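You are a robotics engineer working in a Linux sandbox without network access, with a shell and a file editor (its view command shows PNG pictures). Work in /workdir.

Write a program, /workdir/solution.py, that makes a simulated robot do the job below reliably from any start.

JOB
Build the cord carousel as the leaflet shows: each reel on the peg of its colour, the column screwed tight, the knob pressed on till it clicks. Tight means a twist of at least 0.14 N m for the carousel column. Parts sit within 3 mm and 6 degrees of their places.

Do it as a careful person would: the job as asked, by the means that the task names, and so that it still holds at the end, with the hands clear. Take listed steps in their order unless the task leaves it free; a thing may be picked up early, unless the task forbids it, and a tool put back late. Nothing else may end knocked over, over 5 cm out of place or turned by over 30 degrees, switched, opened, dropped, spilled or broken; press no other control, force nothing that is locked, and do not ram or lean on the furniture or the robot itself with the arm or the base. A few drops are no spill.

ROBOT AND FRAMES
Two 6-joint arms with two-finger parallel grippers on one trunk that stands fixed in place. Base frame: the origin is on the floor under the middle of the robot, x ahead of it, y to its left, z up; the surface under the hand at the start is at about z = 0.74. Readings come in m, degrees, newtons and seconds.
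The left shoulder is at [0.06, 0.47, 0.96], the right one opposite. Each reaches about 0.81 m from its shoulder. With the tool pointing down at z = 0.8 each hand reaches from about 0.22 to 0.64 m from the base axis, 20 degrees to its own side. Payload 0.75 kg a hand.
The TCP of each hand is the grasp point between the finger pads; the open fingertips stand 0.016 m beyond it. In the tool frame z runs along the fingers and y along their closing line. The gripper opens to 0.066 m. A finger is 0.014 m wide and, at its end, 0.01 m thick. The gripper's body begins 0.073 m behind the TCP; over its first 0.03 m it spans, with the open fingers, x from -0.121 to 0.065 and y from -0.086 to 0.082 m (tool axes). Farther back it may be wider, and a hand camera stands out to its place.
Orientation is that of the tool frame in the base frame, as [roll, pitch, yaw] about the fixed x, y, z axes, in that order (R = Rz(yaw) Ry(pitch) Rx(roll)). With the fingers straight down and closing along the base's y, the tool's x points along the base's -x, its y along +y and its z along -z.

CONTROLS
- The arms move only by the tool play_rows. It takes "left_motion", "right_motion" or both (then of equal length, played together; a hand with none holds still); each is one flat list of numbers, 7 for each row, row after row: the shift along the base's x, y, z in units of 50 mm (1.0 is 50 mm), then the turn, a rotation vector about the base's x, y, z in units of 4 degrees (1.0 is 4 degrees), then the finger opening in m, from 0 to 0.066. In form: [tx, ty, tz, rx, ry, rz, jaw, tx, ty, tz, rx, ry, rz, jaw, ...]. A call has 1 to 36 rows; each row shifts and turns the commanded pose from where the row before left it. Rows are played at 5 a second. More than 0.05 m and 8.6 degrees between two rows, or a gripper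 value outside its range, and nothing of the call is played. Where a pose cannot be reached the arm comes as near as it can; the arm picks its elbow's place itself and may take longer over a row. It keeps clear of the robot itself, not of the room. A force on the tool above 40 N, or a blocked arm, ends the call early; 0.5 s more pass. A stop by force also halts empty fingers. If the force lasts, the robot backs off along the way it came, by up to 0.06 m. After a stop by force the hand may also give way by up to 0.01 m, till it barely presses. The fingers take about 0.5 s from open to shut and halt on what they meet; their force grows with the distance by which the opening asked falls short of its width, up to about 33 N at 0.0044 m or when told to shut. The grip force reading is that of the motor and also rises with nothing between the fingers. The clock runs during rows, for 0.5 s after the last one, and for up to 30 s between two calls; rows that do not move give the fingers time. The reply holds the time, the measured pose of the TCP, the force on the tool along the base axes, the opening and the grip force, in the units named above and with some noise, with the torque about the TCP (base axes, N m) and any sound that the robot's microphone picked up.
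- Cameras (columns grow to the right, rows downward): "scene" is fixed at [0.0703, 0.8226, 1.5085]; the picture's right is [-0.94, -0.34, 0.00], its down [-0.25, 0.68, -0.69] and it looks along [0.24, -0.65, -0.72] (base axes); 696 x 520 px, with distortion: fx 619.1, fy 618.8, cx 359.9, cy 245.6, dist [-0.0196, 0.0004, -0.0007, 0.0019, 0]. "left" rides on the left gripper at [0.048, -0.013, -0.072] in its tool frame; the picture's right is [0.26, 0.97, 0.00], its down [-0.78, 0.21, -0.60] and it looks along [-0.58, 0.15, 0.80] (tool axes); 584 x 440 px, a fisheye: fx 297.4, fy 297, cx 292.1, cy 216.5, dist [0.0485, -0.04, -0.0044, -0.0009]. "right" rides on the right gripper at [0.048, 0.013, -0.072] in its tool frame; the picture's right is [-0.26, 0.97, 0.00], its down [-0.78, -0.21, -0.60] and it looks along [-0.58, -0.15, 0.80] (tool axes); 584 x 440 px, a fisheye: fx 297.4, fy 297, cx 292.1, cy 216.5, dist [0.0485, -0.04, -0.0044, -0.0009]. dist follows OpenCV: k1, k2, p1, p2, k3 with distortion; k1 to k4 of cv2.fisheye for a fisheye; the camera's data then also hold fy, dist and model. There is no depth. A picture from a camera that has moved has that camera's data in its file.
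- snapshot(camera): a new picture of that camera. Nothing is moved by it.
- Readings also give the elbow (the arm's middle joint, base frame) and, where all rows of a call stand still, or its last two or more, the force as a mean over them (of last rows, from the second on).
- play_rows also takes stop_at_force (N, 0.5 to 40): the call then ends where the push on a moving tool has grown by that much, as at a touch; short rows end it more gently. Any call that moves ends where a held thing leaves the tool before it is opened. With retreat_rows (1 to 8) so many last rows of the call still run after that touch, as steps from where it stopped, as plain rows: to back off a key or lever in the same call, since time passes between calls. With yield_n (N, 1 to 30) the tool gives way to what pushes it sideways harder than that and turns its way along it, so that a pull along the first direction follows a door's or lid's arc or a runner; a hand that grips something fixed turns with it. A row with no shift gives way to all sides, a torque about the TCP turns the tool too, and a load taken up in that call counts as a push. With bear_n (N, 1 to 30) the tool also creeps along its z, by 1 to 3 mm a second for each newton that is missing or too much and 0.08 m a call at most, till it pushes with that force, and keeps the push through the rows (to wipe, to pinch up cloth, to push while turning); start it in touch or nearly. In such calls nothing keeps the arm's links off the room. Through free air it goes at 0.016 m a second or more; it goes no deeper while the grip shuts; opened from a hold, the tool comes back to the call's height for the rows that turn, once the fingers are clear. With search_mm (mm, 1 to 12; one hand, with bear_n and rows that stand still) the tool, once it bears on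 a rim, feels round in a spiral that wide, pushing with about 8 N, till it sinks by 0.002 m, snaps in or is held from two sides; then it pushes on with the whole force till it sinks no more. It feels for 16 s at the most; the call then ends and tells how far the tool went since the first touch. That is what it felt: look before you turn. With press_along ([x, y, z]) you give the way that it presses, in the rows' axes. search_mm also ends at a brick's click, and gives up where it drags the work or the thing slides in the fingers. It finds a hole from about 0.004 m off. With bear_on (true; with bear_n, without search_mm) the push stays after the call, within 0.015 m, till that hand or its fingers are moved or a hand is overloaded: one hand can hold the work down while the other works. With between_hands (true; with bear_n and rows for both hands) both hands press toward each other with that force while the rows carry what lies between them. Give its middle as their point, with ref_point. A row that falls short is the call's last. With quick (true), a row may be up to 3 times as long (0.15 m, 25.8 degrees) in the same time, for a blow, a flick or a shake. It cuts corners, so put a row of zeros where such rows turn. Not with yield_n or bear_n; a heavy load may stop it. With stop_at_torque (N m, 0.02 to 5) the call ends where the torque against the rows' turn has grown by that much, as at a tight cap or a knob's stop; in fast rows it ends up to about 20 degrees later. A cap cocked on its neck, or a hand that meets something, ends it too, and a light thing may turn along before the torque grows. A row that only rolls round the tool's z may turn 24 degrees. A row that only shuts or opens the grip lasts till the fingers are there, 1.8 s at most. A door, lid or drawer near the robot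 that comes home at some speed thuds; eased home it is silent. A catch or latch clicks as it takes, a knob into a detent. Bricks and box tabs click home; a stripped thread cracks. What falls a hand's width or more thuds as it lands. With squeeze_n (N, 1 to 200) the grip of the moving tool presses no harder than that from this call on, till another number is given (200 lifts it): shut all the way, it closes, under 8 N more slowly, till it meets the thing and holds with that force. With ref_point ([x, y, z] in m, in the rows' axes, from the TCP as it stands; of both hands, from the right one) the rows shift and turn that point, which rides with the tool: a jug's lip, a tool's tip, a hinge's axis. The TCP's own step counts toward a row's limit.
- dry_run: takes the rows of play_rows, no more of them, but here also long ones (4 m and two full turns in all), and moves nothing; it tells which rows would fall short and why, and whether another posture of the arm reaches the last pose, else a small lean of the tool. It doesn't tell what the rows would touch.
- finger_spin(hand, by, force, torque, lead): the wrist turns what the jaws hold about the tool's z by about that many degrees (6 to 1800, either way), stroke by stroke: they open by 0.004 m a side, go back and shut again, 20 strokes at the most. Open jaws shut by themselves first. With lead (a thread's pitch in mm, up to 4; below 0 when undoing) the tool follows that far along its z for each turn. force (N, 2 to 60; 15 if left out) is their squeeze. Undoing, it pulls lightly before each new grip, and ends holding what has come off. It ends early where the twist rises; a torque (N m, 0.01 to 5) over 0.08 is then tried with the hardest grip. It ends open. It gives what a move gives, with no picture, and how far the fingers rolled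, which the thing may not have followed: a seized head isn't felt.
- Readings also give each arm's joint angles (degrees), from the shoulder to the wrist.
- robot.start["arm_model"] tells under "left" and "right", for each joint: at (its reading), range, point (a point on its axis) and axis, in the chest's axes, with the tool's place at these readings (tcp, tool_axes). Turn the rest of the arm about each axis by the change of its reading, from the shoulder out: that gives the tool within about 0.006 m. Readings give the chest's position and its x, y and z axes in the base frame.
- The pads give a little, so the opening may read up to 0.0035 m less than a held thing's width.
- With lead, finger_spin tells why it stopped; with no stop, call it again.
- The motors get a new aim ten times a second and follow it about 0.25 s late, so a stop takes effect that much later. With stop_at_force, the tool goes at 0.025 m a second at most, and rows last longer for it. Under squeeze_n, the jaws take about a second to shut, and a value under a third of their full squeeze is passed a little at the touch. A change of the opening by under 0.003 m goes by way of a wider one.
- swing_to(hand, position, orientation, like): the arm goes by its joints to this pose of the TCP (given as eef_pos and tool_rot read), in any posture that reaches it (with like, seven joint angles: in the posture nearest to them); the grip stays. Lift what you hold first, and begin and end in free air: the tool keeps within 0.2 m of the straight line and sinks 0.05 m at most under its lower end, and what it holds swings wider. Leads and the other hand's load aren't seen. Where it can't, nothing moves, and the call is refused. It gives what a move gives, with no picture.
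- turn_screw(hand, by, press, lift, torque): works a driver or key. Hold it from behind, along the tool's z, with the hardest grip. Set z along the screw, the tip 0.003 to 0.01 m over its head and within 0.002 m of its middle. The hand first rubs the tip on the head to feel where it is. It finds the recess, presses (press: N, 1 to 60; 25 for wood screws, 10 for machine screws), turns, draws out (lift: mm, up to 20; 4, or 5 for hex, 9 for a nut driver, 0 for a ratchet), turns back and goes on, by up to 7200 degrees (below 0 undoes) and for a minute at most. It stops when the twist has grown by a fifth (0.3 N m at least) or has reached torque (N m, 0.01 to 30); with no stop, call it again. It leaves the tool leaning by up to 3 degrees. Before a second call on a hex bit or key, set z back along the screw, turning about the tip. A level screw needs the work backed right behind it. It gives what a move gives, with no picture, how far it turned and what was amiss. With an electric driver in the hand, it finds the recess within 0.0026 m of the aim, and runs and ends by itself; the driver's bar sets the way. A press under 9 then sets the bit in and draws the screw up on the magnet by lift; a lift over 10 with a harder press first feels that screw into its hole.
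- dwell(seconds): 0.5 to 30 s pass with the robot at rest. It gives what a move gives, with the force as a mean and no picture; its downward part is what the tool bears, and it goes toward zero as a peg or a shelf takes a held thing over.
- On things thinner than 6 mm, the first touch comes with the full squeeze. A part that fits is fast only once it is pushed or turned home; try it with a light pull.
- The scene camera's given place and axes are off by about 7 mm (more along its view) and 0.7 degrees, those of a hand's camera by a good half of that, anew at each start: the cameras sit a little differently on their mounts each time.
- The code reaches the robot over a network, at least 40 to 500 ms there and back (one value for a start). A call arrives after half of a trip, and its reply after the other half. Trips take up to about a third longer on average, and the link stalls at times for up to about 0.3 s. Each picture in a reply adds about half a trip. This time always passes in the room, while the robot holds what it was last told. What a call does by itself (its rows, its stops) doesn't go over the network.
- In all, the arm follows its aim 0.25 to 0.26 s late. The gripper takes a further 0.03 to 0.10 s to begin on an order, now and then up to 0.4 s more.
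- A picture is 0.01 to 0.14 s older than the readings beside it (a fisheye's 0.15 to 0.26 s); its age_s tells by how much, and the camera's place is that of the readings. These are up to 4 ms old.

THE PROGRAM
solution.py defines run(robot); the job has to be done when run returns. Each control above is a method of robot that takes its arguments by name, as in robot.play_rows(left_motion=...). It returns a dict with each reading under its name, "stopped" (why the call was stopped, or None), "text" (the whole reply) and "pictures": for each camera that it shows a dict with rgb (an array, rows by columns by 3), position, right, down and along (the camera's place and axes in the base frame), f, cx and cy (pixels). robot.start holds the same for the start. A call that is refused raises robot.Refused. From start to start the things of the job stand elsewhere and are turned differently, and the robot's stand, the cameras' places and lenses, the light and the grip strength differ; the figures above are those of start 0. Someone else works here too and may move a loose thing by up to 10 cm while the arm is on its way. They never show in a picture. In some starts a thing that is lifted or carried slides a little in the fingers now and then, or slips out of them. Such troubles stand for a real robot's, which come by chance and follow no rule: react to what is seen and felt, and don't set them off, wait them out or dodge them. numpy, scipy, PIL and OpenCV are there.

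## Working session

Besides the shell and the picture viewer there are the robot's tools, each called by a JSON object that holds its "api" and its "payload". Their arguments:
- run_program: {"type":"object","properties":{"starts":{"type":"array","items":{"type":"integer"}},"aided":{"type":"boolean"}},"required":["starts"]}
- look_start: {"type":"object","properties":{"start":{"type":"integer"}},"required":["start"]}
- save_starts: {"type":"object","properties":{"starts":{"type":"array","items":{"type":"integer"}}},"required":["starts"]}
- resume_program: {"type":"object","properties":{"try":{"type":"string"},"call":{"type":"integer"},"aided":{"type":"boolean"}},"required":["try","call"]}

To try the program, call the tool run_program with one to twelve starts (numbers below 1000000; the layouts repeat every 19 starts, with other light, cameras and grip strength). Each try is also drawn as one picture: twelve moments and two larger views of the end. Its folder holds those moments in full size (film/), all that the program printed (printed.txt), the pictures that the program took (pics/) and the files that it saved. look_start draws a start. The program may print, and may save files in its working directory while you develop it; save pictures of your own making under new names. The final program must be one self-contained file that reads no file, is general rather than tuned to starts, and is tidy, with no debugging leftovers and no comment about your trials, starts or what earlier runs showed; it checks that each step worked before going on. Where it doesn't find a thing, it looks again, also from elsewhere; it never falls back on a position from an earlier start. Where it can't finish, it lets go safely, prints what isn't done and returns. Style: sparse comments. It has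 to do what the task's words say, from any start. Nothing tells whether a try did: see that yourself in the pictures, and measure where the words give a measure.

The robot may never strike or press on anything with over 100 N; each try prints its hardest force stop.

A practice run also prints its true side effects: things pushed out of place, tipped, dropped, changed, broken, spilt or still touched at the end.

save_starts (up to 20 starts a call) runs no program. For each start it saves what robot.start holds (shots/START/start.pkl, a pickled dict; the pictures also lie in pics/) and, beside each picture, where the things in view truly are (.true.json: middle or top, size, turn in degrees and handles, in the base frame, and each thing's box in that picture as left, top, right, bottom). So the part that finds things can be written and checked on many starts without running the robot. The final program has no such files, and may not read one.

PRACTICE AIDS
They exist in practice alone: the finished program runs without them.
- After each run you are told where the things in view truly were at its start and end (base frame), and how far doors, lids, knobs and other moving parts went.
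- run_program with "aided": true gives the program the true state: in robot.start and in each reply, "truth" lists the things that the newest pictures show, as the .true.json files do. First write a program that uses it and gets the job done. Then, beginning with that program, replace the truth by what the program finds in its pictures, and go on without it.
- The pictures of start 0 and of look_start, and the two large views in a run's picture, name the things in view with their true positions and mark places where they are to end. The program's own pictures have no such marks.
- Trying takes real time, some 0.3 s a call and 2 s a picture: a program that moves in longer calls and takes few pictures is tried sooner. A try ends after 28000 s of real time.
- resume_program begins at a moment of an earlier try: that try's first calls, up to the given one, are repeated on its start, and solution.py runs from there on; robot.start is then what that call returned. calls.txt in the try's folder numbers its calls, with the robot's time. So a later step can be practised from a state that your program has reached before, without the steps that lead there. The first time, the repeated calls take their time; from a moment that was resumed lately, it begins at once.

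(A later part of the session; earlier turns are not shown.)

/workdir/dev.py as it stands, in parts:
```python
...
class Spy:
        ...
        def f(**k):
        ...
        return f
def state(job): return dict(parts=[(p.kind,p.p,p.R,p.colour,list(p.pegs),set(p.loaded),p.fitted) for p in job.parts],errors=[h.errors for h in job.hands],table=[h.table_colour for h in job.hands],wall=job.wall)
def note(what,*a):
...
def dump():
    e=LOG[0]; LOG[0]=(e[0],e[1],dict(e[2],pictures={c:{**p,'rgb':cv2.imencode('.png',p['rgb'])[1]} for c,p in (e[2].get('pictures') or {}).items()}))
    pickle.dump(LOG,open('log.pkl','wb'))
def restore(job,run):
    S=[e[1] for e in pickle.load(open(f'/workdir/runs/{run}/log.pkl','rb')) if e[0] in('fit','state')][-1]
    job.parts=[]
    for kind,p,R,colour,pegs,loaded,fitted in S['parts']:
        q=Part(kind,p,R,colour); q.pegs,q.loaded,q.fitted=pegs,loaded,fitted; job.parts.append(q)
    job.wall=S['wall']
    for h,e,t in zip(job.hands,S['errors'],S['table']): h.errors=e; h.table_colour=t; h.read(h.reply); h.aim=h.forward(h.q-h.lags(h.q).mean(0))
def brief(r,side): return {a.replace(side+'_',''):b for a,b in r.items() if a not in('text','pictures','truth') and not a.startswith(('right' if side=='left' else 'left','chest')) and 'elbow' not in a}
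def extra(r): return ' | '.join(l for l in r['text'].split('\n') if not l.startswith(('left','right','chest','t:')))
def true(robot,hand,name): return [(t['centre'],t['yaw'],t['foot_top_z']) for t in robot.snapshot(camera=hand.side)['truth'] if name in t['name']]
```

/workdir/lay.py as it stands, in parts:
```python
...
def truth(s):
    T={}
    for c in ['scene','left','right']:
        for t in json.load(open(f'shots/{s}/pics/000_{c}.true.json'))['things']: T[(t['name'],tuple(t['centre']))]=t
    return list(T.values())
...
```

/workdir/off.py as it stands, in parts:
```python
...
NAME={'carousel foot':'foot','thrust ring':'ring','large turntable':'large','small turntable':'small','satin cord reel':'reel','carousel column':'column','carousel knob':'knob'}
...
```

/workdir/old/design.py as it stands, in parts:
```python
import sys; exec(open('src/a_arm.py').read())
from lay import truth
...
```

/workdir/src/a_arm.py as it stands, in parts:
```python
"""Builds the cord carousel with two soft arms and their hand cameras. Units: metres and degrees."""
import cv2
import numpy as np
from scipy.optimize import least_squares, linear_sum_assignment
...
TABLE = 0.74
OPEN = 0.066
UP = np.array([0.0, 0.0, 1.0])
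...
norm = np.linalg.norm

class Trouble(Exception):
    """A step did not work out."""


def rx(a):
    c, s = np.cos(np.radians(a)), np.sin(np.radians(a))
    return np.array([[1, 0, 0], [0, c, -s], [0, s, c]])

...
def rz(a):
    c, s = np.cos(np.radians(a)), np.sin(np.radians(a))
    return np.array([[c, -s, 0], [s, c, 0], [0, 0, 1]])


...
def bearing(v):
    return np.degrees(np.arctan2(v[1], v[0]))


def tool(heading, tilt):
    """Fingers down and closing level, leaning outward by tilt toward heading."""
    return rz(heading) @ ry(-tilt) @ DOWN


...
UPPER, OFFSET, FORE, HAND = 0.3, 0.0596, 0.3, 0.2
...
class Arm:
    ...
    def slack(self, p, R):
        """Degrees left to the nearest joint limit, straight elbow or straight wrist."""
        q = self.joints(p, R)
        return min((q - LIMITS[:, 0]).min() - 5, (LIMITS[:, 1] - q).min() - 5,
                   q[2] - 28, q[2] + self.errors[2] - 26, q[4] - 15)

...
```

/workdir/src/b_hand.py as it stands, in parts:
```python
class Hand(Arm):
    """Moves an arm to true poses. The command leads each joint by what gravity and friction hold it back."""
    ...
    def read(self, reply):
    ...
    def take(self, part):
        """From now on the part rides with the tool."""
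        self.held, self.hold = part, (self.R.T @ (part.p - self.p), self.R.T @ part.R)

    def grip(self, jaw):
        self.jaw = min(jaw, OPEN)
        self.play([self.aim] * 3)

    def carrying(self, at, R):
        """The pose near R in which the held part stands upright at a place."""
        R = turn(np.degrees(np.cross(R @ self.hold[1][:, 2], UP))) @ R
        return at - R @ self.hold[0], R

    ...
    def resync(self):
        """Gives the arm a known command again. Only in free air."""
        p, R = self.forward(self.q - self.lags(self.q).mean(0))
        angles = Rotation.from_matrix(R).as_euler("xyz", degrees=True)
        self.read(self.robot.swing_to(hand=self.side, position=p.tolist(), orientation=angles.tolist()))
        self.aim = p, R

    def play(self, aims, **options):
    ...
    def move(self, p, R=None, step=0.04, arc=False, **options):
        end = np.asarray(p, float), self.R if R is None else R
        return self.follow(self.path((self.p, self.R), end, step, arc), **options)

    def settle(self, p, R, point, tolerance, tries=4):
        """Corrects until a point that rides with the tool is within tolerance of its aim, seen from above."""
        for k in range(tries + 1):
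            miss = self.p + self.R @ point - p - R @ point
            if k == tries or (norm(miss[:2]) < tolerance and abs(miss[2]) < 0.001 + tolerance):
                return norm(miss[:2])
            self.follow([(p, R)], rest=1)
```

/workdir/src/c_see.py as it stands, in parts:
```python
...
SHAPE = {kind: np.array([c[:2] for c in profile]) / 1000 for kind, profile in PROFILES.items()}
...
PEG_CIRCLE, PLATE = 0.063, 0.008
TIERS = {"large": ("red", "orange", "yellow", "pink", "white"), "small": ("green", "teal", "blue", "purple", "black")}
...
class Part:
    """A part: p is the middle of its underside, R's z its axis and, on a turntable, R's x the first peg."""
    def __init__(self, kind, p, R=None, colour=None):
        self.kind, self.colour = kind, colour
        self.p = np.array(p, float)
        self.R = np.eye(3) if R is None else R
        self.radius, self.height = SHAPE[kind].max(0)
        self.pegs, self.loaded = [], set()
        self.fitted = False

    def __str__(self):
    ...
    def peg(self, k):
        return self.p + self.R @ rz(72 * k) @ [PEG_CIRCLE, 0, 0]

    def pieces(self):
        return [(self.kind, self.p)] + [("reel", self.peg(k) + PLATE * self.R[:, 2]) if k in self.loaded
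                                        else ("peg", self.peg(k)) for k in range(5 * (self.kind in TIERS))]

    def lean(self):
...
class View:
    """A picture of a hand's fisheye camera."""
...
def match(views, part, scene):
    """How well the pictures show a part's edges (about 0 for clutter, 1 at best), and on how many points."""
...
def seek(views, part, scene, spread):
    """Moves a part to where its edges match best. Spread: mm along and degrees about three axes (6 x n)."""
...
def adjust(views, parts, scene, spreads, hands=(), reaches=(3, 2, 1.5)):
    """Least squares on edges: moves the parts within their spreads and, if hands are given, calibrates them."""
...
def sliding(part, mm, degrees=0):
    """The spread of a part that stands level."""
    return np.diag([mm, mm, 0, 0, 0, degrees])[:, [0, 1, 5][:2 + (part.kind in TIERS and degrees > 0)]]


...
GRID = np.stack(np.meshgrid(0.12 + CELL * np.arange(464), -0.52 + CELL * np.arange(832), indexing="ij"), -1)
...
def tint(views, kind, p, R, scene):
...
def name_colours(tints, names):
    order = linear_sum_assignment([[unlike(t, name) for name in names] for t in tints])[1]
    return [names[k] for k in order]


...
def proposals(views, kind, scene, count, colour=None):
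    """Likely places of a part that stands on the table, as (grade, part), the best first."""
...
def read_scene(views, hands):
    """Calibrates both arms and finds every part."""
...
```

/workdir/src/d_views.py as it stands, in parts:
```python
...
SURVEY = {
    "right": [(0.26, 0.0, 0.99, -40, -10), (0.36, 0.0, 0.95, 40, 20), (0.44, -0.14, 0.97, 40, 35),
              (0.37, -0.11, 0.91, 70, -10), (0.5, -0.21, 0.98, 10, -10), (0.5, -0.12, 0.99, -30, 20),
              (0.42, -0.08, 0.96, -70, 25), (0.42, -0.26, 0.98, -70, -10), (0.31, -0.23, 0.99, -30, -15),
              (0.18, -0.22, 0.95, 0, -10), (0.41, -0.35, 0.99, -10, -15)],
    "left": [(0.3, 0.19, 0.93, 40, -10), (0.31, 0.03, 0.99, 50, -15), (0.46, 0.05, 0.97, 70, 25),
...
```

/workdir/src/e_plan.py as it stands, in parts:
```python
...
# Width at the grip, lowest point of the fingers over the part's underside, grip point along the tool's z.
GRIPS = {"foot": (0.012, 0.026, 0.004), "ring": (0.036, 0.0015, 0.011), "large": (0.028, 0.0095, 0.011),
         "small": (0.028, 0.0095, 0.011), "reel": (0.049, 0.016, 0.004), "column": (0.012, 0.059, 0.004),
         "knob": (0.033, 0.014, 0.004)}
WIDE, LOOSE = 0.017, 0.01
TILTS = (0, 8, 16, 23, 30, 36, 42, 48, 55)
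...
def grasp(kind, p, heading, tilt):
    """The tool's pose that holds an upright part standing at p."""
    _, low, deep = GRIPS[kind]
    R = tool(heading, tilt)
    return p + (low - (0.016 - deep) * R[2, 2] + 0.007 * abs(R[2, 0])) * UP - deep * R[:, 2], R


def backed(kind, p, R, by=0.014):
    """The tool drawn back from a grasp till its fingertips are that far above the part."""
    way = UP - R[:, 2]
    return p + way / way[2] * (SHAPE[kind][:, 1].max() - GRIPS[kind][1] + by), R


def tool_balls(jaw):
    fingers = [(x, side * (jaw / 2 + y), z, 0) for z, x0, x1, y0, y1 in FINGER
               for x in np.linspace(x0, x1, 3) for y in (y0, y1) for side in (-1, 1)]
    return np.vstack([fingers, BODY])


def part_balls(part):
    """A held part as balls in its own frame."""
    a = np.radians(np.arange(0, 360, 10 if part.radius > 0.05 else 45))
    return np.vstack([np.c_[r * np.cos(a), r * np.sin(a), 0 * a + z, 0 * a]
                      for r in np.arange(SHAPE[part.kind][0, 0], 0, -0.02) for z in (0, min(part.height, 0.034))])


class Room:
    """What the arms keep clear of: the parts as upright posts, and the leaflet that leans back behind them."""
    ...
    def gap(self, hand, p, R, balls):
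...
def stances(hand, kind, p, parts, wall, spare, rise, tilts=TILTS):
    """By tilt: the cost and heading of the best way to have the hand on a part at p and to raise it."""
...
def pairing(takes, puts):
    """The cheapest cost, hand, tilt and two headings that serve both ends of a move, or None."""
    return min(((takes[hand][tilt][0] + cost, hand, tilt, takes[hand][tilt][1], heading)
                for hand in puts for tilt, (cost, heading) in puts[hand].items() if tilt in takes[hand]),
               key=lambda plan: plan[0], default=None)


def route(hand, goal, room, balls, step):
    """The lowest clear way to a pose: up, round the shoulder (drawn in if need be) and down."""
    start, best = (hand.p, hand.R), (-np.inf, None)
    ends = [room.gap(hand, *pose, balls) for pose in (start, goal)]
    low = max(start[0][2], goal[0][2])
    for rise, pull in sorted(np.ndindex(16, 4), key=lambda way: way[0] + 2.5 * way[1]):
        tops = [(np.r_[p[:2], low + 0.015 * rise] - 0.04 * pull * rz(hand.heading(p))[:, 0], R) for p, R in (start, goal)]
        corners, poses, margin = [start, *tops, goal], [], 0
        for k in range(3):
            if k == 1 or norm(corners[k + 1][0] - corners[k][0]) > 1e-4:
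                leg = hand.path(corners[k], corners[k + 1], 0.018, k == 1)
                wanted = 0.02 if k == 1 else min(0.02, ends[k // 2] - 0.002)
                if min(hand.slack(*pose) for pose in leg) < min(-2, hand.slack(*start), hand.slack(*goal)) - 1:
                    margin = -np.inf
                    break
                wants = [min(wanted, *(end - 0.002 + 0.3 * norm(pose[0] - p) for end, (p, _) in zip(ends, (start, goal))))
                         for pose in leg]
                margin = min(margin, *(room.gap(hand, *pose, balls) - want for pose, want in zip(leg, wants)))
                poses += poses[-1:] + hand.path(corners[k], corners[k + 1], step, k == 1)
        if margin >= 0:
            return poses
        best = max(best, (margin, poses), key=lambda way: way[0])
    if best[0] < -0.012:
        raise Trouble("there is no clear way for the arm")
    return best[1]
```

```bash
cd /workdir && python - <<'EOF'
s=open('src/c_see.py').read()
s=s.replace('''        self.pegs, self.loaded = [], set()
        self.fitted = False
''','''        self.pegs, self.loaded, self.axial = [], set(), []
        self.fitted = False
''')
s=s.replace('''        return [(self.kind, self.p)] + [("reel", self.peg(k) + PLATE * self.R[:, 2]) if k in self.loaded
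                                        else ("peg", self.peg(k)) for k in range(5 * (self.kind in TIERS))]
''','''        """The part itself, what is fitted along its axis, and its pegs or the reels on them."""
        return ([(self.kind, self.p)] + [(kind, np.r_[self.p[:2], z]) for kind, z in self.axial]
                + [("reel", self.peg(k) + PLATE * self.R[:, 2]) if k in self.loaded else ("peg", self.peg(k))
                   for k in range(5 * (self.kind in TIERS))])
''')
open('src/c_see.py','w').write(s)
s=open('src/a_arm.py').read()
s=s.replace('''import cv2
''','''from copy import copy

import cv2
''')
s=s.replace('''class Trouble(Exception):
    """A step did not work out."""
''','''class Trouble(Exception):
    """A step did not work out."""


class Lost(Trouble):
    """A part is not where it should be."""
''')
open('src/a_arm.py','w').write(s)
s=open('src/b_hand.py').read()
s=s.replace('''    def grip(self, jaw):
        self.jaw = min(jaw, OPEN)
        self.play([self.aim] * 3)
''','''    def grip(self, jaw, **options):
        self.jaw = min(jaw, OPEN)
        self.play([self.aim] * 4, **options)

    def twist(self):
        """The torque that resists a clockwise turn of the tool."""
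        return -float(self.reply[self.side + "_ft_torque"] @ self.R[:, 2])
''')
open('src/b_hand.py','w').write(s)
s=open('src/e_plan.py').read()
s=s.replace('''GRIPS = {"foot": (0.012, 0.026, 0.004), "ring": (0.036, 0.0015, 0.011), "large": (0.028, 0.0095, 0.011),
         "small": (0.028, 0.0095, 0.011), "reel": (0.049, 0.016, 0.004), "column": (0.012, 0.059, 0.004),
         "knob": (0.033, 0.014, 0.004)}''','''GRIPS = {"ring": (0.036, 0.0015, 0.011), "large": (0.028, 0.0095, 0.011), "small": (0.028, 0.0095, 0.011),
         "reel": (0.049, 0.016, 0.004), "column": (0.012, 0.059, 0.004), "knob": (0.033, 0.014, 0.004)}''')
s=s.replace('''def route(hand''','''def least_cost(hand, p, ways):
    """A quick guess at the cost of a move between p and a place that the hand has these stances for."""
    tilt = np.degrees(np.arcsin(np.clip((norm(p[:2] - hand.shoulder[:2]) - 0.57) / HAND, 0, 1)))
    return min((cost + (t / 20) ** 2 for t, (cost, _) in ways.items() if t >= tilt), default=np.inf)


def route(hand''')
open('src/e_plan.py','w').write(s)
EOF
cat > src/f_job.py <<'EOF'


# ---------------------------------------------------------------- the job

STEPS = ([("ring", None), ("large", None)] + [("reel", colour) for colour in TIERS["large"]]
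         + [("column", None), ("small", None)] + [("reel", colour) for colour in TIERS["small"]] + [("knob", None)])
# Over the table: where a part's underside meets its shaft, and where it comes to sit.
SEATS = {"ring": (0.0693, 0.022), "large": (0.0693, 0.032), "column": (0.0693, 0.062), "small": (0.1505, 0.113),
         "knob": (0.1505, 0.138)}
SCREWED = 0.057


def in_hand(hand, part, scale):
    """The spread of a part between the fingers."""
    x, y, z = hand.R.T
    lever = (part.p - hand.p) * 1000
    shifts = [np.r_[way, 0, 0, 0] for way in (x, 0.4 * y, z)]
    turns = [1.5 * y, 0.5 * np.cross(y, part.R[:, 2])] + [part.R[:, 2]] * (part.kind in TIERS)
    return scale * np.array(shifts + [np.r_[np.radians(np.cross(way, lever)), way] for way in turns]).T


class Job:
    def __init__(self, robot):
        self.robot = robot
        self.hands = [Hand(robot, "left"), Hand(robot, "right")]
        self.parts, self.wall, self.active, self.top, self.ground = [], 1.0, None, None, None

    def the(self, kind, colour=None):
        return next(part for part in self.parts if (part.kind, part.colour) == (kind, colour))

    def others(self, *parts):
        return [other for other in self.parts if other not in parts]

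    # ------------------------------------------------------------ moving

    def park(self, hand):
        p = np.array([0.3, -0.5 * hand.sign, 1.0])
        self.active = hand
        self.travel(hand, (p, tool(hand.heading(p), 0)), 0)
        self.active = None

    def travel(self, hand, goal, rest=2):
        if self.active not in (None, hand):
            self.park(self.active)
        self.active, balls = hand, tool_balls(max(hand.jaw, hand.opening))
        if hand.held:
            load = part_balls(hand.held)
            balls = np.vstack([balls, np.c_[hand.hold[0] + load[:, :3] @ hand.hold[1].T, load[:, 3]]])
        room = Room(self.others(hand.held), self.wall)
        if not hand.follow(route(hand, goal, room, balls, 0.03 if hand.held else 0.04), rest=rest):
            raise Trouble("the arm was stopped: " + str(hand.reply["stopped"]))

    # ------------------------------------------------------------ looking

    def look(self, hand):
        return View(hand, self.robot.snapshot(camera=hand.side)["pictures"][hand.side])

    def survey(self):
        for hand in self.hands:
            hand.resync()
        self.park(self.hands[0])
        views = []
        for hand in self.hands[::-1]:
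            for *p, beyond, tilt in SURVEY[hand.side]:
                hand.move(p, tool(hand.heading(p) + beyond, tilt), arc=True, rest=2)
                views.append(self.look(hand))
            self.park(hand)
        self.parts = read_scene(views, self.hands)
        self.top = self.the("foot")
        self.top.fitted = True
        self.wall = max(part.p[0] + part.radius for part in self.parts) + 0.025
        self.ground = cv2.convexHull(np.float32([(part.p + part.radius * rz(a)[:, 0])[:2]
                                                 for part in self.parts for a in range(0, 360, 20)]))
        note("survey", self)

    def sight(self, view, part, mm, degrees):
        """Fits a standing part to a picture and tells whether it shows there."""
        was = part.p, part.R
        seek([view], part, self.parts, sliding(part, mm, degrees))
        adjust([view], [part], self.parts, [sliding(part, mm, degrees)])
        merit = match([view], part, self.parts)
        note("sight", self, view, part, was, merit)
        if merit[0] < 0.3:
            part.p, part.R = was
        return merit[0] >= 0.3

    def sight_carousel(self, view):
        if not self.sight(view, self.top, 2, 3):
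            raise Trouble("the carousel is not where it was")
        for part in self.parts:
            if part.fitted:
                part.p = np.r_[self.top.p[:2], part.p[2]]

    def inspect(self, view, hand):
        """Measures how the held part sits in the fingers."""
        part = hand.held
        was = part.p, part.R
        seek([view], part, self.parts, in_hand(hand, part, 1.5))
        adjust([view], [part], self.parts, [in_hand(hand, part, 1)])
        merit = match([view], part, self.parts)
        note("inspect", self, view, part, was, merit)
        hand.take(part)

    def find(self, part):
        """Looks for a part, first from where its last place shows best."""
        def distance(post):
            hand, p, R = post
            return norm(part.p[:2] - (p + 0.2 * R[:, 2] - 0.06 * R[:, 0])[:2]) + 0.1 * (hand is not self.active)

        posts = [(hand, np.array([x, y, max(z, 0.97)]), tool(hand.heading((x, y)) + beyond, tilt))
                 for hand in self.hands for x, y, z, beyond, tilt in SURVEY[hand.side]]
        views = []
        for hand, *pose in sorted(posts, key=distance):
            hand.jaw = OPEN
            self.travel(hand, pose)
            views.append(self.look(hand))
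            found = proposals(views[-4:], part.kind, self.others(part), 3, part.colour)
            note("find", str(part), [(round(float(g), 2), f.p * 1000) for g, f in found])
            if found and found[0][0] > 0.45:
                part.p, part.R = found[0][1].p, found[0][1].R
                adjust(views[-4:], [part], self.parts, [sliding(part, 3, 3)])
                if part.kind in TIERS:
                    part.pegs = name_colours([tint(views[-4:], "peg", part.peg(k), part.R, self.parts) for k in range(5)],
                                             TIERS[part.kind])
                return
        raise Trouble(f"the {part} is not to be found")

    # ------------------------------------------------------------ planning

    def seat(self, part):
        """Where a part comes to sit, and how far above that it meets its shaft or peg."""
        if part.kind == "reel":
            return self.top.peg(self.top.pegs.index(part.colour)) + PLATE * UP, SHAPE["peg"][-1, 1] - PLATE
        entry, height = SEATS[part.kind]
        return np.r_[self.top.p[:2], TABLE + height], entry - height

    def ways(self, part, p, scene, spare=WIDE, rise=0.05):
        return {hand: stances(hand, part.kind, p, scene, self.wall, spare, rise) for hand in self.hands}

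    def spots(self, part, scene):
        """Places on the table for a part, with a cost for crowding and the parts that are in the way."""
        for x, y in GRID[::12, ::12].reshape(-1, 2):
            if cv2.pointPolygonTest(self.ground, (x, y), True) < part.radius - 0.005:
                continue
            p = np.array([x, y, TABLE])
            gaps = [norm((other.p - p)[:2]) - part.radius - other.radius - 0.02 * (other.kind == "foot") for other in scene]
            blocking = [other for other, gap in zip(scene, gaps) if gap < 0.012]
            if not any(other.fitted or other.radius >= part.radius / 2 for other in blocking):
                yield 4 * len(blocking) + sum(max(0, 1 - gap / 0.05) ** 2 for gap in gaps if gap >= 0.012), p, blocking

    def detour(self, part, puts, coming):
        """The best place to set a part down, to be taken on from there when the coming parts are in place too."""
        takes, scene, found = self.ways(part, part.p, self.parts), self.others(part) + coming, []
        guesses = [(cost + sum(min(least_cost(hand, p, ways[hand]) for hand in self.hands) for ways in (takes, puts)), cost, p, blocking)
                   for cost, p, blocking in self.spots(part, scene) if norm(p - part.p) > 0.015]
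        for guess, cost, p, blocking in sorted(guesses, key=lambda g: g[0])[:40]:
            if guess > min((f[0] for f in found), default=1e3) - 0.2 * len(found):
                break
            there = copy(part)
            there.p = p
            ways = self.ways(part, p, [other for other in scene if other not in blocking] + [there])
            first, second = pairing(takes, ways), pairing(ways, puts)
            if first and second:
                found.append((cost + first[0] + second[0], there, blocking, first))
        return min(found, key=lambda f: f[0], default=None)

    def onward(self, part):
        """A rough stand-in for the stances at the carousel, for a part whose turn comes later."""
        there = np.r_[self.top.p[:2], TABLE + 0.1]
        return {hand: {tilt: (min(least_cost(hand, there, {tilt: ((tilt / 20) ** 2, 0)}) / 2, 8), 0) for tilt in TILTS}
                for hand in self.hands}

    def set_aside(self, part, coming):
        way = self.detour(part, self.onward(part), coming)
        if not way:
            raise Trouble(f"there is no room for the {part}")
        self.relay(part, way)

    def relay(self, part, way):
        _, there, blocking, (_, hand, tilt, here, heading) = way
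        note("relay", str(part), round(way[0], 1), there.p * 1000, [str(b) for b in blocking], hand, tilt)
        if blocking:
            there.fitted = True
            return self.set_aside(blocking[0], [there] + self.coming())
        self.pick(hand, part, here, tilt)
        self.set_down(hand, there.p, tool(heading, tilt))

    def coming(self):
        """The carousel as it will be when its next tier is full, at two turns."""
        kind = "small" if self.the("large").fitted and len(self.the("large").loaded) == 5 else "large"
        tiers = [Part(kind, np.r_[self.top.p[:2], TABLE + SEATS[kind][1]], rz(a)) for a in (0, 36)]
        for tier in tiers:
            tier.loaded, tier.fitted = set(range(5)), True
        return tiers

    def make_room(self, later):
        """Moves away what the next tier would cover or shut in. Tells whether there was nothing to do."""
        coming = self.coming()
        for part in self.parts:
            if part.fitted or part.kind == coming[0].kind:
                continue
            if norm((part.p - self.top.p)[:2]) > coming[0].radius + part.radius + 0.004:
                if (part.kind, part.colour) not in later or norm((part.p - self.top.p)[:2]) > 0.25:
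                    continue
                ways = self.ways(part, part.p, self.parts + coming)
                if min((cost for found in ways.values() for cost, _ in found.values()), default=np.inf) < 5:
                    continue
            self.set_aside(part, coming)
            return False
        return True

    # ------------------------------------------------------------ handling

    def pick(self, hand, part, heading, tilt):
        hand.jaw = min(GRIPS[part.kind][0] + WIDE, OPEN)
        self.travel(hand, backed(part.kind, *grasp(part.kind, part.p, heading, tilt)))
        if not self.sight(self.look(hand), part, 2, 2):
            raise Lost(part)
        hand.move(*grasp(part.kind, part.p, heading, tilt), step=0.02, rest=2)
        if not self.sight(self.look(hand), part, 1, 1):
            raise Lost(part)
        note("grasp", hand, (hand.p - grasp(part.kind, part.p, heading, tilt)[0]) * 1000)
        hand.grip(0)
        note("shut", hand, hand.opening * 1000)
        hand.take(part)
        hand.move(hand.p + 0.02 * UP, step=0.015, rest=2)
        self.inspect(self.look(hand), hand)

    def let_go(self, hand, at):
        part, hand.held = hand.held, None
        hand.grip(GRIPS[part.kind][0] + LOOSE)
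        part.p, part.R = at, rz(bearing(part.R[:, 0]))
        hand.move(*backed(part.kind, hand.p, hand.R), step=0.015, rest=2)
        return self.look(hand)

    def set_down(self, hand, at, R):
        part = hand.held
        self.travel(hand, hand.carrying(at + 0.015 * UP, R))
        self.inspect(self.look(hand), hand)
        hand.move(*hand.carrying(at - 0.0015 * UP, R), step=0.008, free=False, rest=1)
        note("set", hand, (part.p - at) * 1000)
        if not self.sight(self.let_go(hand, np.r_[part.p[:2], TABLE]), part, 2, 2):
            raise Lost(part)

    def insert(self, hand, R):
        part = hand.held
        at, depth = self.seat(part)
        if part.kind not in TIERS:
            self.travel(hand, hand.carrying(at + (depth + 0.02) * UP + 0.025 * hand.sign * R[:, 1], R))
            view = self.look(hand)
            self.inspect(view, hand)
            self.sight_carousel(view)
            at, depth = self.seat(part)
        self.travel(hand, hand.carrying(at + (depth + 0.016) * UP, R), 0)
        hand.move(*hand.carrying(at + (depth + 0.005) * UP, R), step=0.008, rest=2)
        self.inspect(self.look(hand), hand)
        note("over", hand, (part.p - at - depth * UP) * 1000)
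        hand.settle(*hand.carrying(at + (depth + 0.004) * UP, R), hand.hold[0], 0.0007)
        note("settled", hand, (part.p - at - depth * UP) * 1000)
        for z in (depth - 0.007, -0.002):
            hand.move(*hand.carrying(at + z * UP, R), step=0.008, free=False, rest=1)
            note("down", hand, (part.p - at) * 1000, round(z * 1000), hand.reply[hand.side + "_wrist_force"])
            if part.p[2] - at[2] - z > 0.0055 and part.kind != "knob":
                raise Trouble("stuck")

    def mount(self, part):
        """Makes a part one with the carousel."""
        part.fitted = True
        if part.kind in TIERS:
            part.axial, self.top.axial, self.top = self.top.axial, [], part
            return
        self.parts.remove(part)
        if part.kind == "reel":
            self.top.loaded.add(self.top.pegs.index(part.colour))
        else:
            self.top.axial.append((part.kind, part.p[2]))

    def fit(self, part):
        """One move toward fitting a part. Tells whether it is on."""
        at, depth = self.seat(part)
        puts = self.ways(part, at, self.others(part), LOOSE, depth + 0.02)
        plan = pairing(self.ways(part, part.p, self.parts), puts)
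        note("plan", str(part), plan and (round(float(plan[0]), 1), plan[1].side, plan[2]))
        if not plan or plan[0] > 10:
            way = self.detour(part, puts, [])
            if way and (not plan or way[0] + 4 < plan[0]):
                self.relay(part, way)
                return False
        if not plan:
            raise Trouble(f"the {part} cannot be brought to its place")
        _, hand, tilt, here, there = plan
        if part.kind in TIERS:
            hand.jaw = OPEN
            self.travel(hand, grasp(part.kind, at + (depth + 0.02) * UP, there, tilt))
            self.sight_carousel(self.look(hand))
        self.pick(hand, part, here, tilt)
        self.insert(hand, tool(there, tilt))
        if part.kind == "knob":
            return True
        view = self.let_go(hand, self.seat(part)[0])
        if not self.sight(view, part, 1, 2):
            raise Lost(part)
        self.mount(part)
        return True

    # ------------------------------------------------------------ the column

    def strokes(self, flange):
        """The hand, tilt and range of headings for the longest clear stroke round the column."""
        room, balls, options = Room(self.parts, self.wall, flange[2] - 0.016), tool_balls(0.048), []
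        for hand in self.hands:
            for tilt in TILTS[:5]:
                clear = []
                for beyond in range(-140, 141, 10):
                    R = tool(hand.heading(flange) + beyond, tilt)
                    good = min(hand.slack(flange + z * UP, R) for z in (0, 0.06)) > 0 and room.gap(hand, flange, R, balls) > 0.003
                    clear = clear + [hand.heading(flange) + beyond] if good else []
                    options.append((len(clear) - tilt / 4, hand, tilt, clear))
        _, hand, tilt, clear = max(options, key=lambda option: option[0])
        if len(clear) < 6:
            raise Trouble("the column is out of reach")
        return hand, tilt, clear[-1], clear[0]

    def screw(self):
        """Runs the column down with a grip that slips at the seat, then tightens it with the full grip."""
        height = TABLE + SCREWED + 0.053

        def swivel(start, end, step, **options):
            n = int(abs(end - start) / step) + 1
            return hand.follow([(flange, tool(heading, tilt)) for heading in np.linspace(start, end, n + 1)[1:]], **options)

        flange = np.r_[self.top.p[:2], height]
        hand, tilt, first, last = self.strokes(flange)
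        note("strokes", hand, tilt, first - last)
        hand.jaw = 0.048
        self.travel(hand, (flange + 0.065 * UP, tool(first, tilt)))
        turned = 0
        while turned < 2600:
            self.sight_carousel(self.look(hand))
            flange = np.r_[self.top.p[:2], height]
            hand.move(flange, tool(first, tilt), step=0.015)
            hand.settle(flange, tool(first, tilt), np.zeros(3), 0.0007, 2)
            hand.grip(0, squeeze_n=200)
            rest, heading, twists = hand.twist(), first, []
            note("shut", hand, hand.opening * 1000, (hand.p - flange) * 1000, rest)
            while len(twists) < 16 and (len(twists) < 2 or 0.17 < max(twists[-2:]) and twists[-1] < 0.4):
                swivel(heading, heading - 2, 7, free=False)
                heading -= 2
                twists.append(hand.twist() - rest)
            note("twists", np.array(twists) * 100)
            tight = len(twists) > 2 and min(twists[-2:]) > 0.25
            if not tight:
                hand.grip(0, squeeze_n=10)
                swivel(heading, last, 7, free=False)
                note("ran", hand.twist(), (hand.p - flange) * 1000, hand.reply[hand.side + "_grasp_force"])
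                turned += first - last
            hand.grip(0.048, squeeze_n=200)
            if tight:
                hand.move(flange + 0.06 * UP, step=0.015)
                hand.resync()
                self.top.axial[-1] = "column", TABLE + SCREWED
                return
            swivel(last, first, 7, rest=2)
        raise Trouble("the column does not get tight")

    def build(self):
        for index, (kind, colour) in enumerate(STEPS):
            if not any((part.kind, part.colour) == (kind, colour) and not part.fitted for part in self.parts):
                continue
            part = self.the(kind, colour)
            for _ in range(14):
                try:
                    if kind in ("large", "column") and not self.make_room(STEPS[index + 1:8 if kind == "large" else None]):
                        continue
                    if self.fit(part):
                        break
                except Lost as lost:
                    note("lost", str(lost.args[0]))
                    self.find(lost.args[0])
            else:
                raise Trouble(f"the {part} does not go on")
            if kind == "column":
                self.screw()
EOF
python - <<'EOF'
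s=open('/workdir/dev.py').read()
s=s.replace("list(p.pegs),set(p.loaded),p.fitted) for p in job.parts],","list(p.pegs),set(p.loaded),p.fitted,list(p.axial)) for p in job.parts],top=job.parts.index(job.top),ground=job.ground,")
s=s.replace("for kind,p,R,colour,pegs,loaded,fitted in S['parts']:","for kind,p,R,colour,pegs,loaded,fitted,axial in S['parts']:")
s=s.replace("q.pegs,q.loaded,q.fitted=pegs,loaded,fitted;","q.pegs,q.loaded,q.fitted,q.axial=pegs,loaded,fitted,axial;")
s=s.replace("    job.wall=S['wall']\n","    job.wall,job.top,job.ground=S['wall'],job.parts[S['top']],S['ground']\n")
open('/workdir/dev.py','w').write(s)
EOF
cat > t7.py <<'EOF'
# offline dry run of the planner: parts are teleported, ways are only computed
from off import *
import off
from lay import truth
class R0:
    start={f'{s}_{k}':v for s,y in (('left',.5),('right',-.5)) for k,v in (('eef_pos',[.3,y,1.]),('tool_rot',[180,0,180]),('opening',.066))}
def note(w,*a):
    if w=='plan': O.append((a[0].split()[0][:3])+':'+(f'{a[1][1][0]}{a[1][2]}' if a[1] else '-')+(f'({a[1][0]})' if a[1] and a[1][0]>6 else ''))
    if w=='relay': O.append(f'[{a[0].split()[0][:3]} {a[1]:.0f} {a[4].side[0]}{a[5]}'+(f' B{len(a[3])}' if a[3] else '')+']')
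    if w=='strokes': O.append(f'S:{a[0].side[0]}{a[1]}/{a[2]:.0f}')
off.note=note
def follow(h,poses,**k):
    h.p,h.R=poses[-1]; h.opening=max(h.jaw,GRIPS[h.held.kind][0] if h.held else 0)
    if h.held: h.held.p,h.held.R=h.p+h.R@h.hold[0],h.R@h.hold[1]
    return True
def grip(h,j,**k): h.jaw=h.opening=min(j,OPEN)
Hand.follow=follow; Hand.grip=grip; Job.look=Job.inspect=lambda *a:None; Job.sight=lambda *a:True
def screw(j):
    h,t,a,b=j.strokes(np.r_[j.top.p[:2],TABLE+.11]); note('strokes',h,t,a-b)
Job.screw=screw
for s in ([int(a) for a in sys.argv[2:]] or range(19))[int(sys.argv[1])::2]:
    rng=np.random.default_rng(s+int(os.environ.get('SEED',0))); j=Job(R0); O=[]; t=time.time()
    for h in j.hands: h.reply={h.side+'_wrist_force':0}; h.errors[:6]=rng.normal(size=6)*[1,1,1.5,2,2,2]
    j.parts=P=[Part(NAME[t['name']],t['centre'][:2]+[TABLE],rz(t['yaw']-90)) for t in truth(s) if t['name'] in NAME]
    for p,c in zip([p for p in P if p.kind=='reel'],rng.permutation(TIERS['large']+TIERS['small'])): p.colour=str(c)
    for p in P: p.pegs=list(TIERS.get(p.kind,()))
    j.top=j.the('foot'); j.top.fitted=True; j.wall=max(p.p[0]+p.radius for p in P)+.025
    j.ground=cv2.convexHull(np.float32([(p.p+p.radius*rz(a)[:,0])[:2] for p in P for a in range(0,360,20)]))
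    try: j.build()
    except Trouble as e: O.append('TROUBLE '+str(e))
    print(s,round(time.time()-t),*O,flush=True)
EOF
export OMP_NUM_THREADS=1; python t7.py 0 > o0.txt 2>&1 & python t7.py 1 > o1.txt 2>&1; wait; cat o0.txt o1.txt
```

```text
0 16 rin:l0 lar:l0 red:l16 ora:l0 yel:l0 pin:l0 whi:- [whi 1 r0] whi:l8 col:l0 S:l0/280 sma:r30 gre:l0 tea:l0 blu:l23 pur:l8 bla:l16 kno:l23
2 17 rin:l0 lar:l0 red:r30(6.3) ora:r0 yel:l16 pin:l0 whi:l0 [blu 1 r0] col:r0 S:l0/280 sma:r0 gre:l0 tea:r0 blu:r0 pur:r30 bla:l16 kno:l16
4 11 rin:l0 lar:l0 red:l0 ora:l0 yel:l8 pin:l0 whi:l0 col:l0 S:l0/280 sma:r8 gre:r0 tea:r16 blu:l0 pur:r16 bla:r8 kno:l23
6 11 rin:l23 lar:l0 red:l0 ora:r23 yel:l0 pin:r0 whi:r23 col:l23 S:l0/280 sma:r16 gre:l8 tea:l16 blu:l8 pur:r30 bla:r16 kno:l0
8 11 rin:l16 lar:l0 red:l0 ora:l0 yel:l0 pin:r0 whi:l0 col:r48(13.0) S:l0/280 sma:r16 gre:r0 tea:r0 blu:r23 pur:r30 bla:l16 kno:l23
10 1 rin:r16 TROUBLE there is no room for the yellow reel
12 12 rin:l16 lar:l0 red:l0 ora:l0 yel:- [yel 1 r8] yel:l0 pin:l0 whi:l0 col:l16 S:l0/280 sma:l23 gre:l0 tea:r23 blu:l0 pur:l0 bla:l0 kno:l16
14 19 rin:l0 lar:l8 red:l8 ora:l0 yel:l0 pin:l0 whi:r30 col:l16 S:l0/280 sma:- [sma 15 r30 B1] [pur 8 r0] sma:- [sma 11 r30] sma:l16 gre:l23 tea:l0 blu:l0 pur:r42(10.2) [pur 0 r0] pur:l0 bla:- [bla 1 r0] bla:l8 kno:l23
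16 11 rin:l0 lar:l0 red:r0 ora:l0 yel:r8 pin:l0 whi:l8 col:r0 S:l0/280 sma:r0 gre:l0 tea:l0 blu:r0 pur:r0 bla:r8 kno:r23
18 13 rin:l8 lar:l0 red:l0 ora:r0 yel:l0 pin:l0 whi:l0 col:l8 S:l0/280 sma:r23 gre:r30 tea:r23 blu:l8 pur:r30 bla:l0 kno:l16
1 15 rin:l0 [col 10 r42] lar:l0 red:r16 ora:r8 yel:l8 pin:l0 whi:l0 col:l0 S:l0/280 sma:r30 gre:l16 tea:r16 blu:l8 pur:- [pur 0 r0] pur:l0 bla:l0 kno:l23
3 14 rin:l8 lar:l0 red:l8 ora:l0 yel:l0 pin:l0 whi:l16 col:l0 S:l0/280 sma:- [sma 3 r16] sma:l8 gre:l8 tea:l0 blu:r48(11.8) [blu 0 r0] blu:l0 pur:r36(6.9) bla:l0 kno:l30
5 16 rin:l0 lar:l0 red:l0 ora:l0 yel:r16 pin:r8 whi:l0 [kno 9 l36] col:l23 S:l0/280 sma:r30 gre:l23 tea:l0 blu:l16 pur:r36(6.8) bla:l23 kno:l0
7 14 rin:l42(13.5) lar:l0 red:l0 ora:l0 yel:l0 pin:l16 whi:l0 col:l23 S:l0/280 sma:r42(9.6) gre:l16 tea:l0 blu:l16 pur:r48(16.2) [pur 0 r0] pur:l0 bla:l0 kno:l30
9 6 rin:l8 lar:l8 red:l8 ora:r23 yel:l8 pin:r30(6.2) whi:l0 TROUBLE there is no room for the knob
11 13 rin:l0 lar:l0 red:l0 ora:l0 yel:l0 pin:l0 whi:l0 col:l16 S:l0/280 sma:r36(7.8) gre:- [gre 0 r0] gre:l0 tea:l23 blu:r23 pur:l0 bla:l23 kno:l23
13 11 rin:l30 lar:l8 red:l16 ora:r0 yel:l8 pin:r8 whi:r0 col:r0 S:r0/280 sma:r0 gre:l0 tea:l8 blu:l23 pur:r8 bla:r23 kno:l16
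15 18 rin:l8 [bla 0 l0] lar:l0 red:l36(8.5) ora:l0 yel:l0 pin:l16 whi:l0 [kno 6 l30] col:l0 S:l0/280 sma:r42(12.5) gre:l16 tea:r36(8.9) blu:l0 pur:l0 bla:l0 kno:l0
17 16 rin:l42(10.6) lar:l16 red:l0 ora:r8 yel:l30(10.2) [yel 4 l0] yel:r23 pin:l16 whi:r30(6.2) col:l16 S:l30/120 sma:r23 gre:r16 tea:l30 blu:r42(9.0) pur:r23 bla:l16 kno:l16
```

```bash
cd /workdir && python - <<'EOF'
s=open('src/f_job.py').read()
s=s.replace('''    def set_aside(self, part, coming):
        way = self.detour(part, self.onward(part), coming)
        if not way:
            raise Trouble(f"there is no room for the {part}")
        self.relay(part, way)
''','''    def effort(self, part, scene):
        return min((cost for ways in self.ways(part, part.p, scene).values() for cost, _ in ways.values()), default=np.inf)

    def set_aside(self, part, coming):
        way = self.detour(part, self.onward(part), coming)
        if way:
            self.relay(part, way)
        else:
            self.unblock(part, coming)

    def unblock(self, part, coming):
        """Moves away a neighbour that keeps the hands from a part."""
        for other in sorted(self.others(part), key=lambda other: norm(other.p - part.p))[:6]:
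            if not other.fitted and self.effort(part, self.others(other)) < self.effort(part, self.parts):
                zone = Part("large", part.p)
                zone.fitted = True
                way = self.detour(other, self.onward(other), coming + [zone])
                if way:
                    return self.relay(other, way)
        raise Trouble(f"there is no way to move the {part}")
''')
s=s.replace('''    def make_room(self, later):''','''    def make_room(self):''')
a=s.index("            if part.fitted or part.kind == coming[0].kind:"); b=s.index("    # ------------------------------------------------------------ handling")
s=s[:a]+'''            far = norm((part.p - self.top.p)[:2])
            if part.fitted or part.kind == coming[0].kind or far > 0.3:
                continue
            if (far < coming[0].radius + part.radius + 0.003
                    or self.effort(part, self.parts + coming) > self.effort(part, self.parts) + 4):
                self.set_aside(part, coming)
                return False
        return True

'''+s[b:]
s=s.replace('not self.make_room(STEPS[index + 1:8 if kind == "large" else None])','not self.make_room()').replace("for index, (kind, colour) in enumerate(STEPS):","for kind, colour in STEPS:")
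s=s.replace('''            raise Trouble(f"the {part} cannot be brought to its place")
''','''            self.unblock(part, self.coming())
            return False
''')
s=s.replace("options.append((len(clear) - tilt / 4, hand, tilt, clear))","options.append((min(len(clear), 8) + len(clear) / 100 - tilt / 10, hand, tilt, clear))")
open('src/f_job.py','w').write(s)
EOF
export OMP_NUM_THREADS=1; for SEED in 0 100; do export SEED; python t7.py 0 > o0.txt 2>&1 & python t7.py 1 > o1.txt 2>&1; wait; cat o0.txt o1.txt | sed -E 's/ [a-z]{3}:[lr][0-9]+ / /g; s/ [a-z]{3}:[lr][0-9]+( |$)/ /g; s/S:l0.280//'; done
```

```text
0 19 ora:l0 whi:- [whi 1 r0]  blu:l23 kno:l23
2 25 red:r30(6.3) whi:l0 [blu 1 r0]  blu:r0 kno:l16
4 16 ora:l0 col:l0  blu:l0 kno:l23
6 19 ora:r23 [col 3 l23]  blu:l8 kno:l0
8 18 ora:l0 col:r48(13.0)  blu:r23 kno:l23
10 24 ora:l0 yel:- [col 0 l0] col:l0  blu:l0 kno:r16
12 24 ora:l0 yel:- [yel 1 r8] col:l16  blu:l0 kno:l16
14 27 ora:l0 [col 2 l16]  sma:- [sma 15 r30 B1] [pur 8 r0] sma:- [sma 11 r30] blu:l0 pur:r42(10.2) [pur 0 r0] bla:- [bla 1 r0] 
16 14 ora:l0 col:r0  blu:r0 kno:r23
18 22 ora:r0 [col 1 l8]  blu:l8 kno:l16
1 15 ora:r8 col:r42(10.0)  blu:l8 pur:- [pur 0 r0] kno:l23
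3 20 ora:l0 col:l0  sma:- [sma 3 r16] blu:r48(11.8) [blu 0 r0] pur:r36(6.9) 
5 26 ora:l0 [col 4 l23]  blu:l16 pur:r36(6.8) kno:l36(8.6)
7 20 rin:l42(13.5) yel:l0  sma:r42(9.6) pur:r48(16.2) [pur 0 r0] kno:l30
9 27 [kno 8 l36] yel:l8 pin:r30(6.2)  blu:r23 pur:- [pur 4 r0] kno:l8
11 24 ora:l0 col:l16  sma:r36(7.8) gre:- [gre 0 r0] pur:l0 
13 17 ora:r0 col:r0 S:r0/280 blu:l23 kno:l16
15 25 [bla 0 l0] red:l36(8.5) whi:l0  sma:r42(12.5) tea:r36(8.9) kno:l30
17 21 rin:l42(10.6) yel:l30(10.2) [yel 4 l0] whi:r30(6.2) S:l23/100 blu:r42(9.0) kno:l16
0 32 ora:l0 col:l0  blu:- [blu 0 r0] kno:l23
2 34 ora:l0 yel:r30(6.2) [bla 1 r0]  blu:l16 kno:l16
4 22 ora:l0 col:l0  blu:r30 kno:l23
6 17 ora:r23 [col 3 l23]  blu:l8 kno:l0
8 18 ora:l0 col:l48(13.1)  blu:l0 kno:l23
10 19 ora:r23 col:l0  blu:l23 pur:l36(8.6) 
12 19 ora:r23 col:l16  blu:l0 pur:- [pur 0 r0] kno:l16
14 29 ora:l0 [col 2 l16]  sma:- [sma 19 r30 B1] [pur 1 r8] sma:- [sma 15 r30] sma:l30(6.4) tea:- [tea 2 r0] bla:r55(16.3) [bla 1 r0] 
16 13 ora:l0 col:r0  blu:l0 kno:r23
18 26 ora:r0 [col 1 l8]  blu:l30 bla:- [bla 0 r0] 
1 23 ora:r8 whi:r36(12.0) [whi 0 r0] col:r42(9.9)  blu:l8 bla:r36(8.3) 
3 35 red:- [red 1 r0] pin:l0  sma:l48(13.6) [sma 9 r16 B1] [blu 0 r0] sma:l48(13.6) [sma 5 r16] blu:l8 pur:r36(6.8) 
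5 31 ora:l0 [col 3 l23]  tea:r36(11.6) [tea 2 r8] pur:r36(6.9) kno:l36(7.8)
7 22 rin:l42(13.1) yel:l0  sma:r42(9.6) pur:l0 
9 20 [kno 8 l36] yel:- [yel 2 r0] pin:r30(6.7)  blu:r23 kno:l8
11 18 ora:l0 yel:l36(8.6)  sma:r36(7.8) pur:l30 
13 15 ora:r0 col:r0 S:r0/280 blu:r0 kno:l16
15 29 [tea 0 l0] yel:l0  sma:r42(12.7) [sma 6 r8 B1] [blu 9 l36] sma:r42(12.7) [sma 2 r8] blu:l0 kno:l30(6.1)
17 22 rin:l42(10.5) yel:r23 pin:r36(12.5) [pin 6 r8] S:l23/100 tea:l36(7.9) kno:l16
```

```bash
cd /workdir && cat > x4.py <<'EOF'
def run(robot):
    robot=Spy(robot); job=Job(robot)
    try:
        job.build(); hand=job.active; part=hand.held; at,_=job.seat(part); R=hand.R; s=hand.side
        for z in range(-6,-60,-6):
            hand.move(*hand.carrying(at+z/1000*UP,R),step=.008,free=False,rest=1); note('press',z,(part.p-at)*1000,hand.reply[s+'_wrist_force'],extra(hand.reply),true(robot,hand,'knob'))
            if 'click' in hand.reply['text'] or hand.reply['stopped']: break
        hand.move(*hand.carrying(part.p,R),free=False); job.let_go(hand,part.p)
    except Exception: print(traceback.format_exc()[-500:])
    finally: dump()
EOF
cat src/*.py dev.py x4.py > solution.py
```

```text
(no output)
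```

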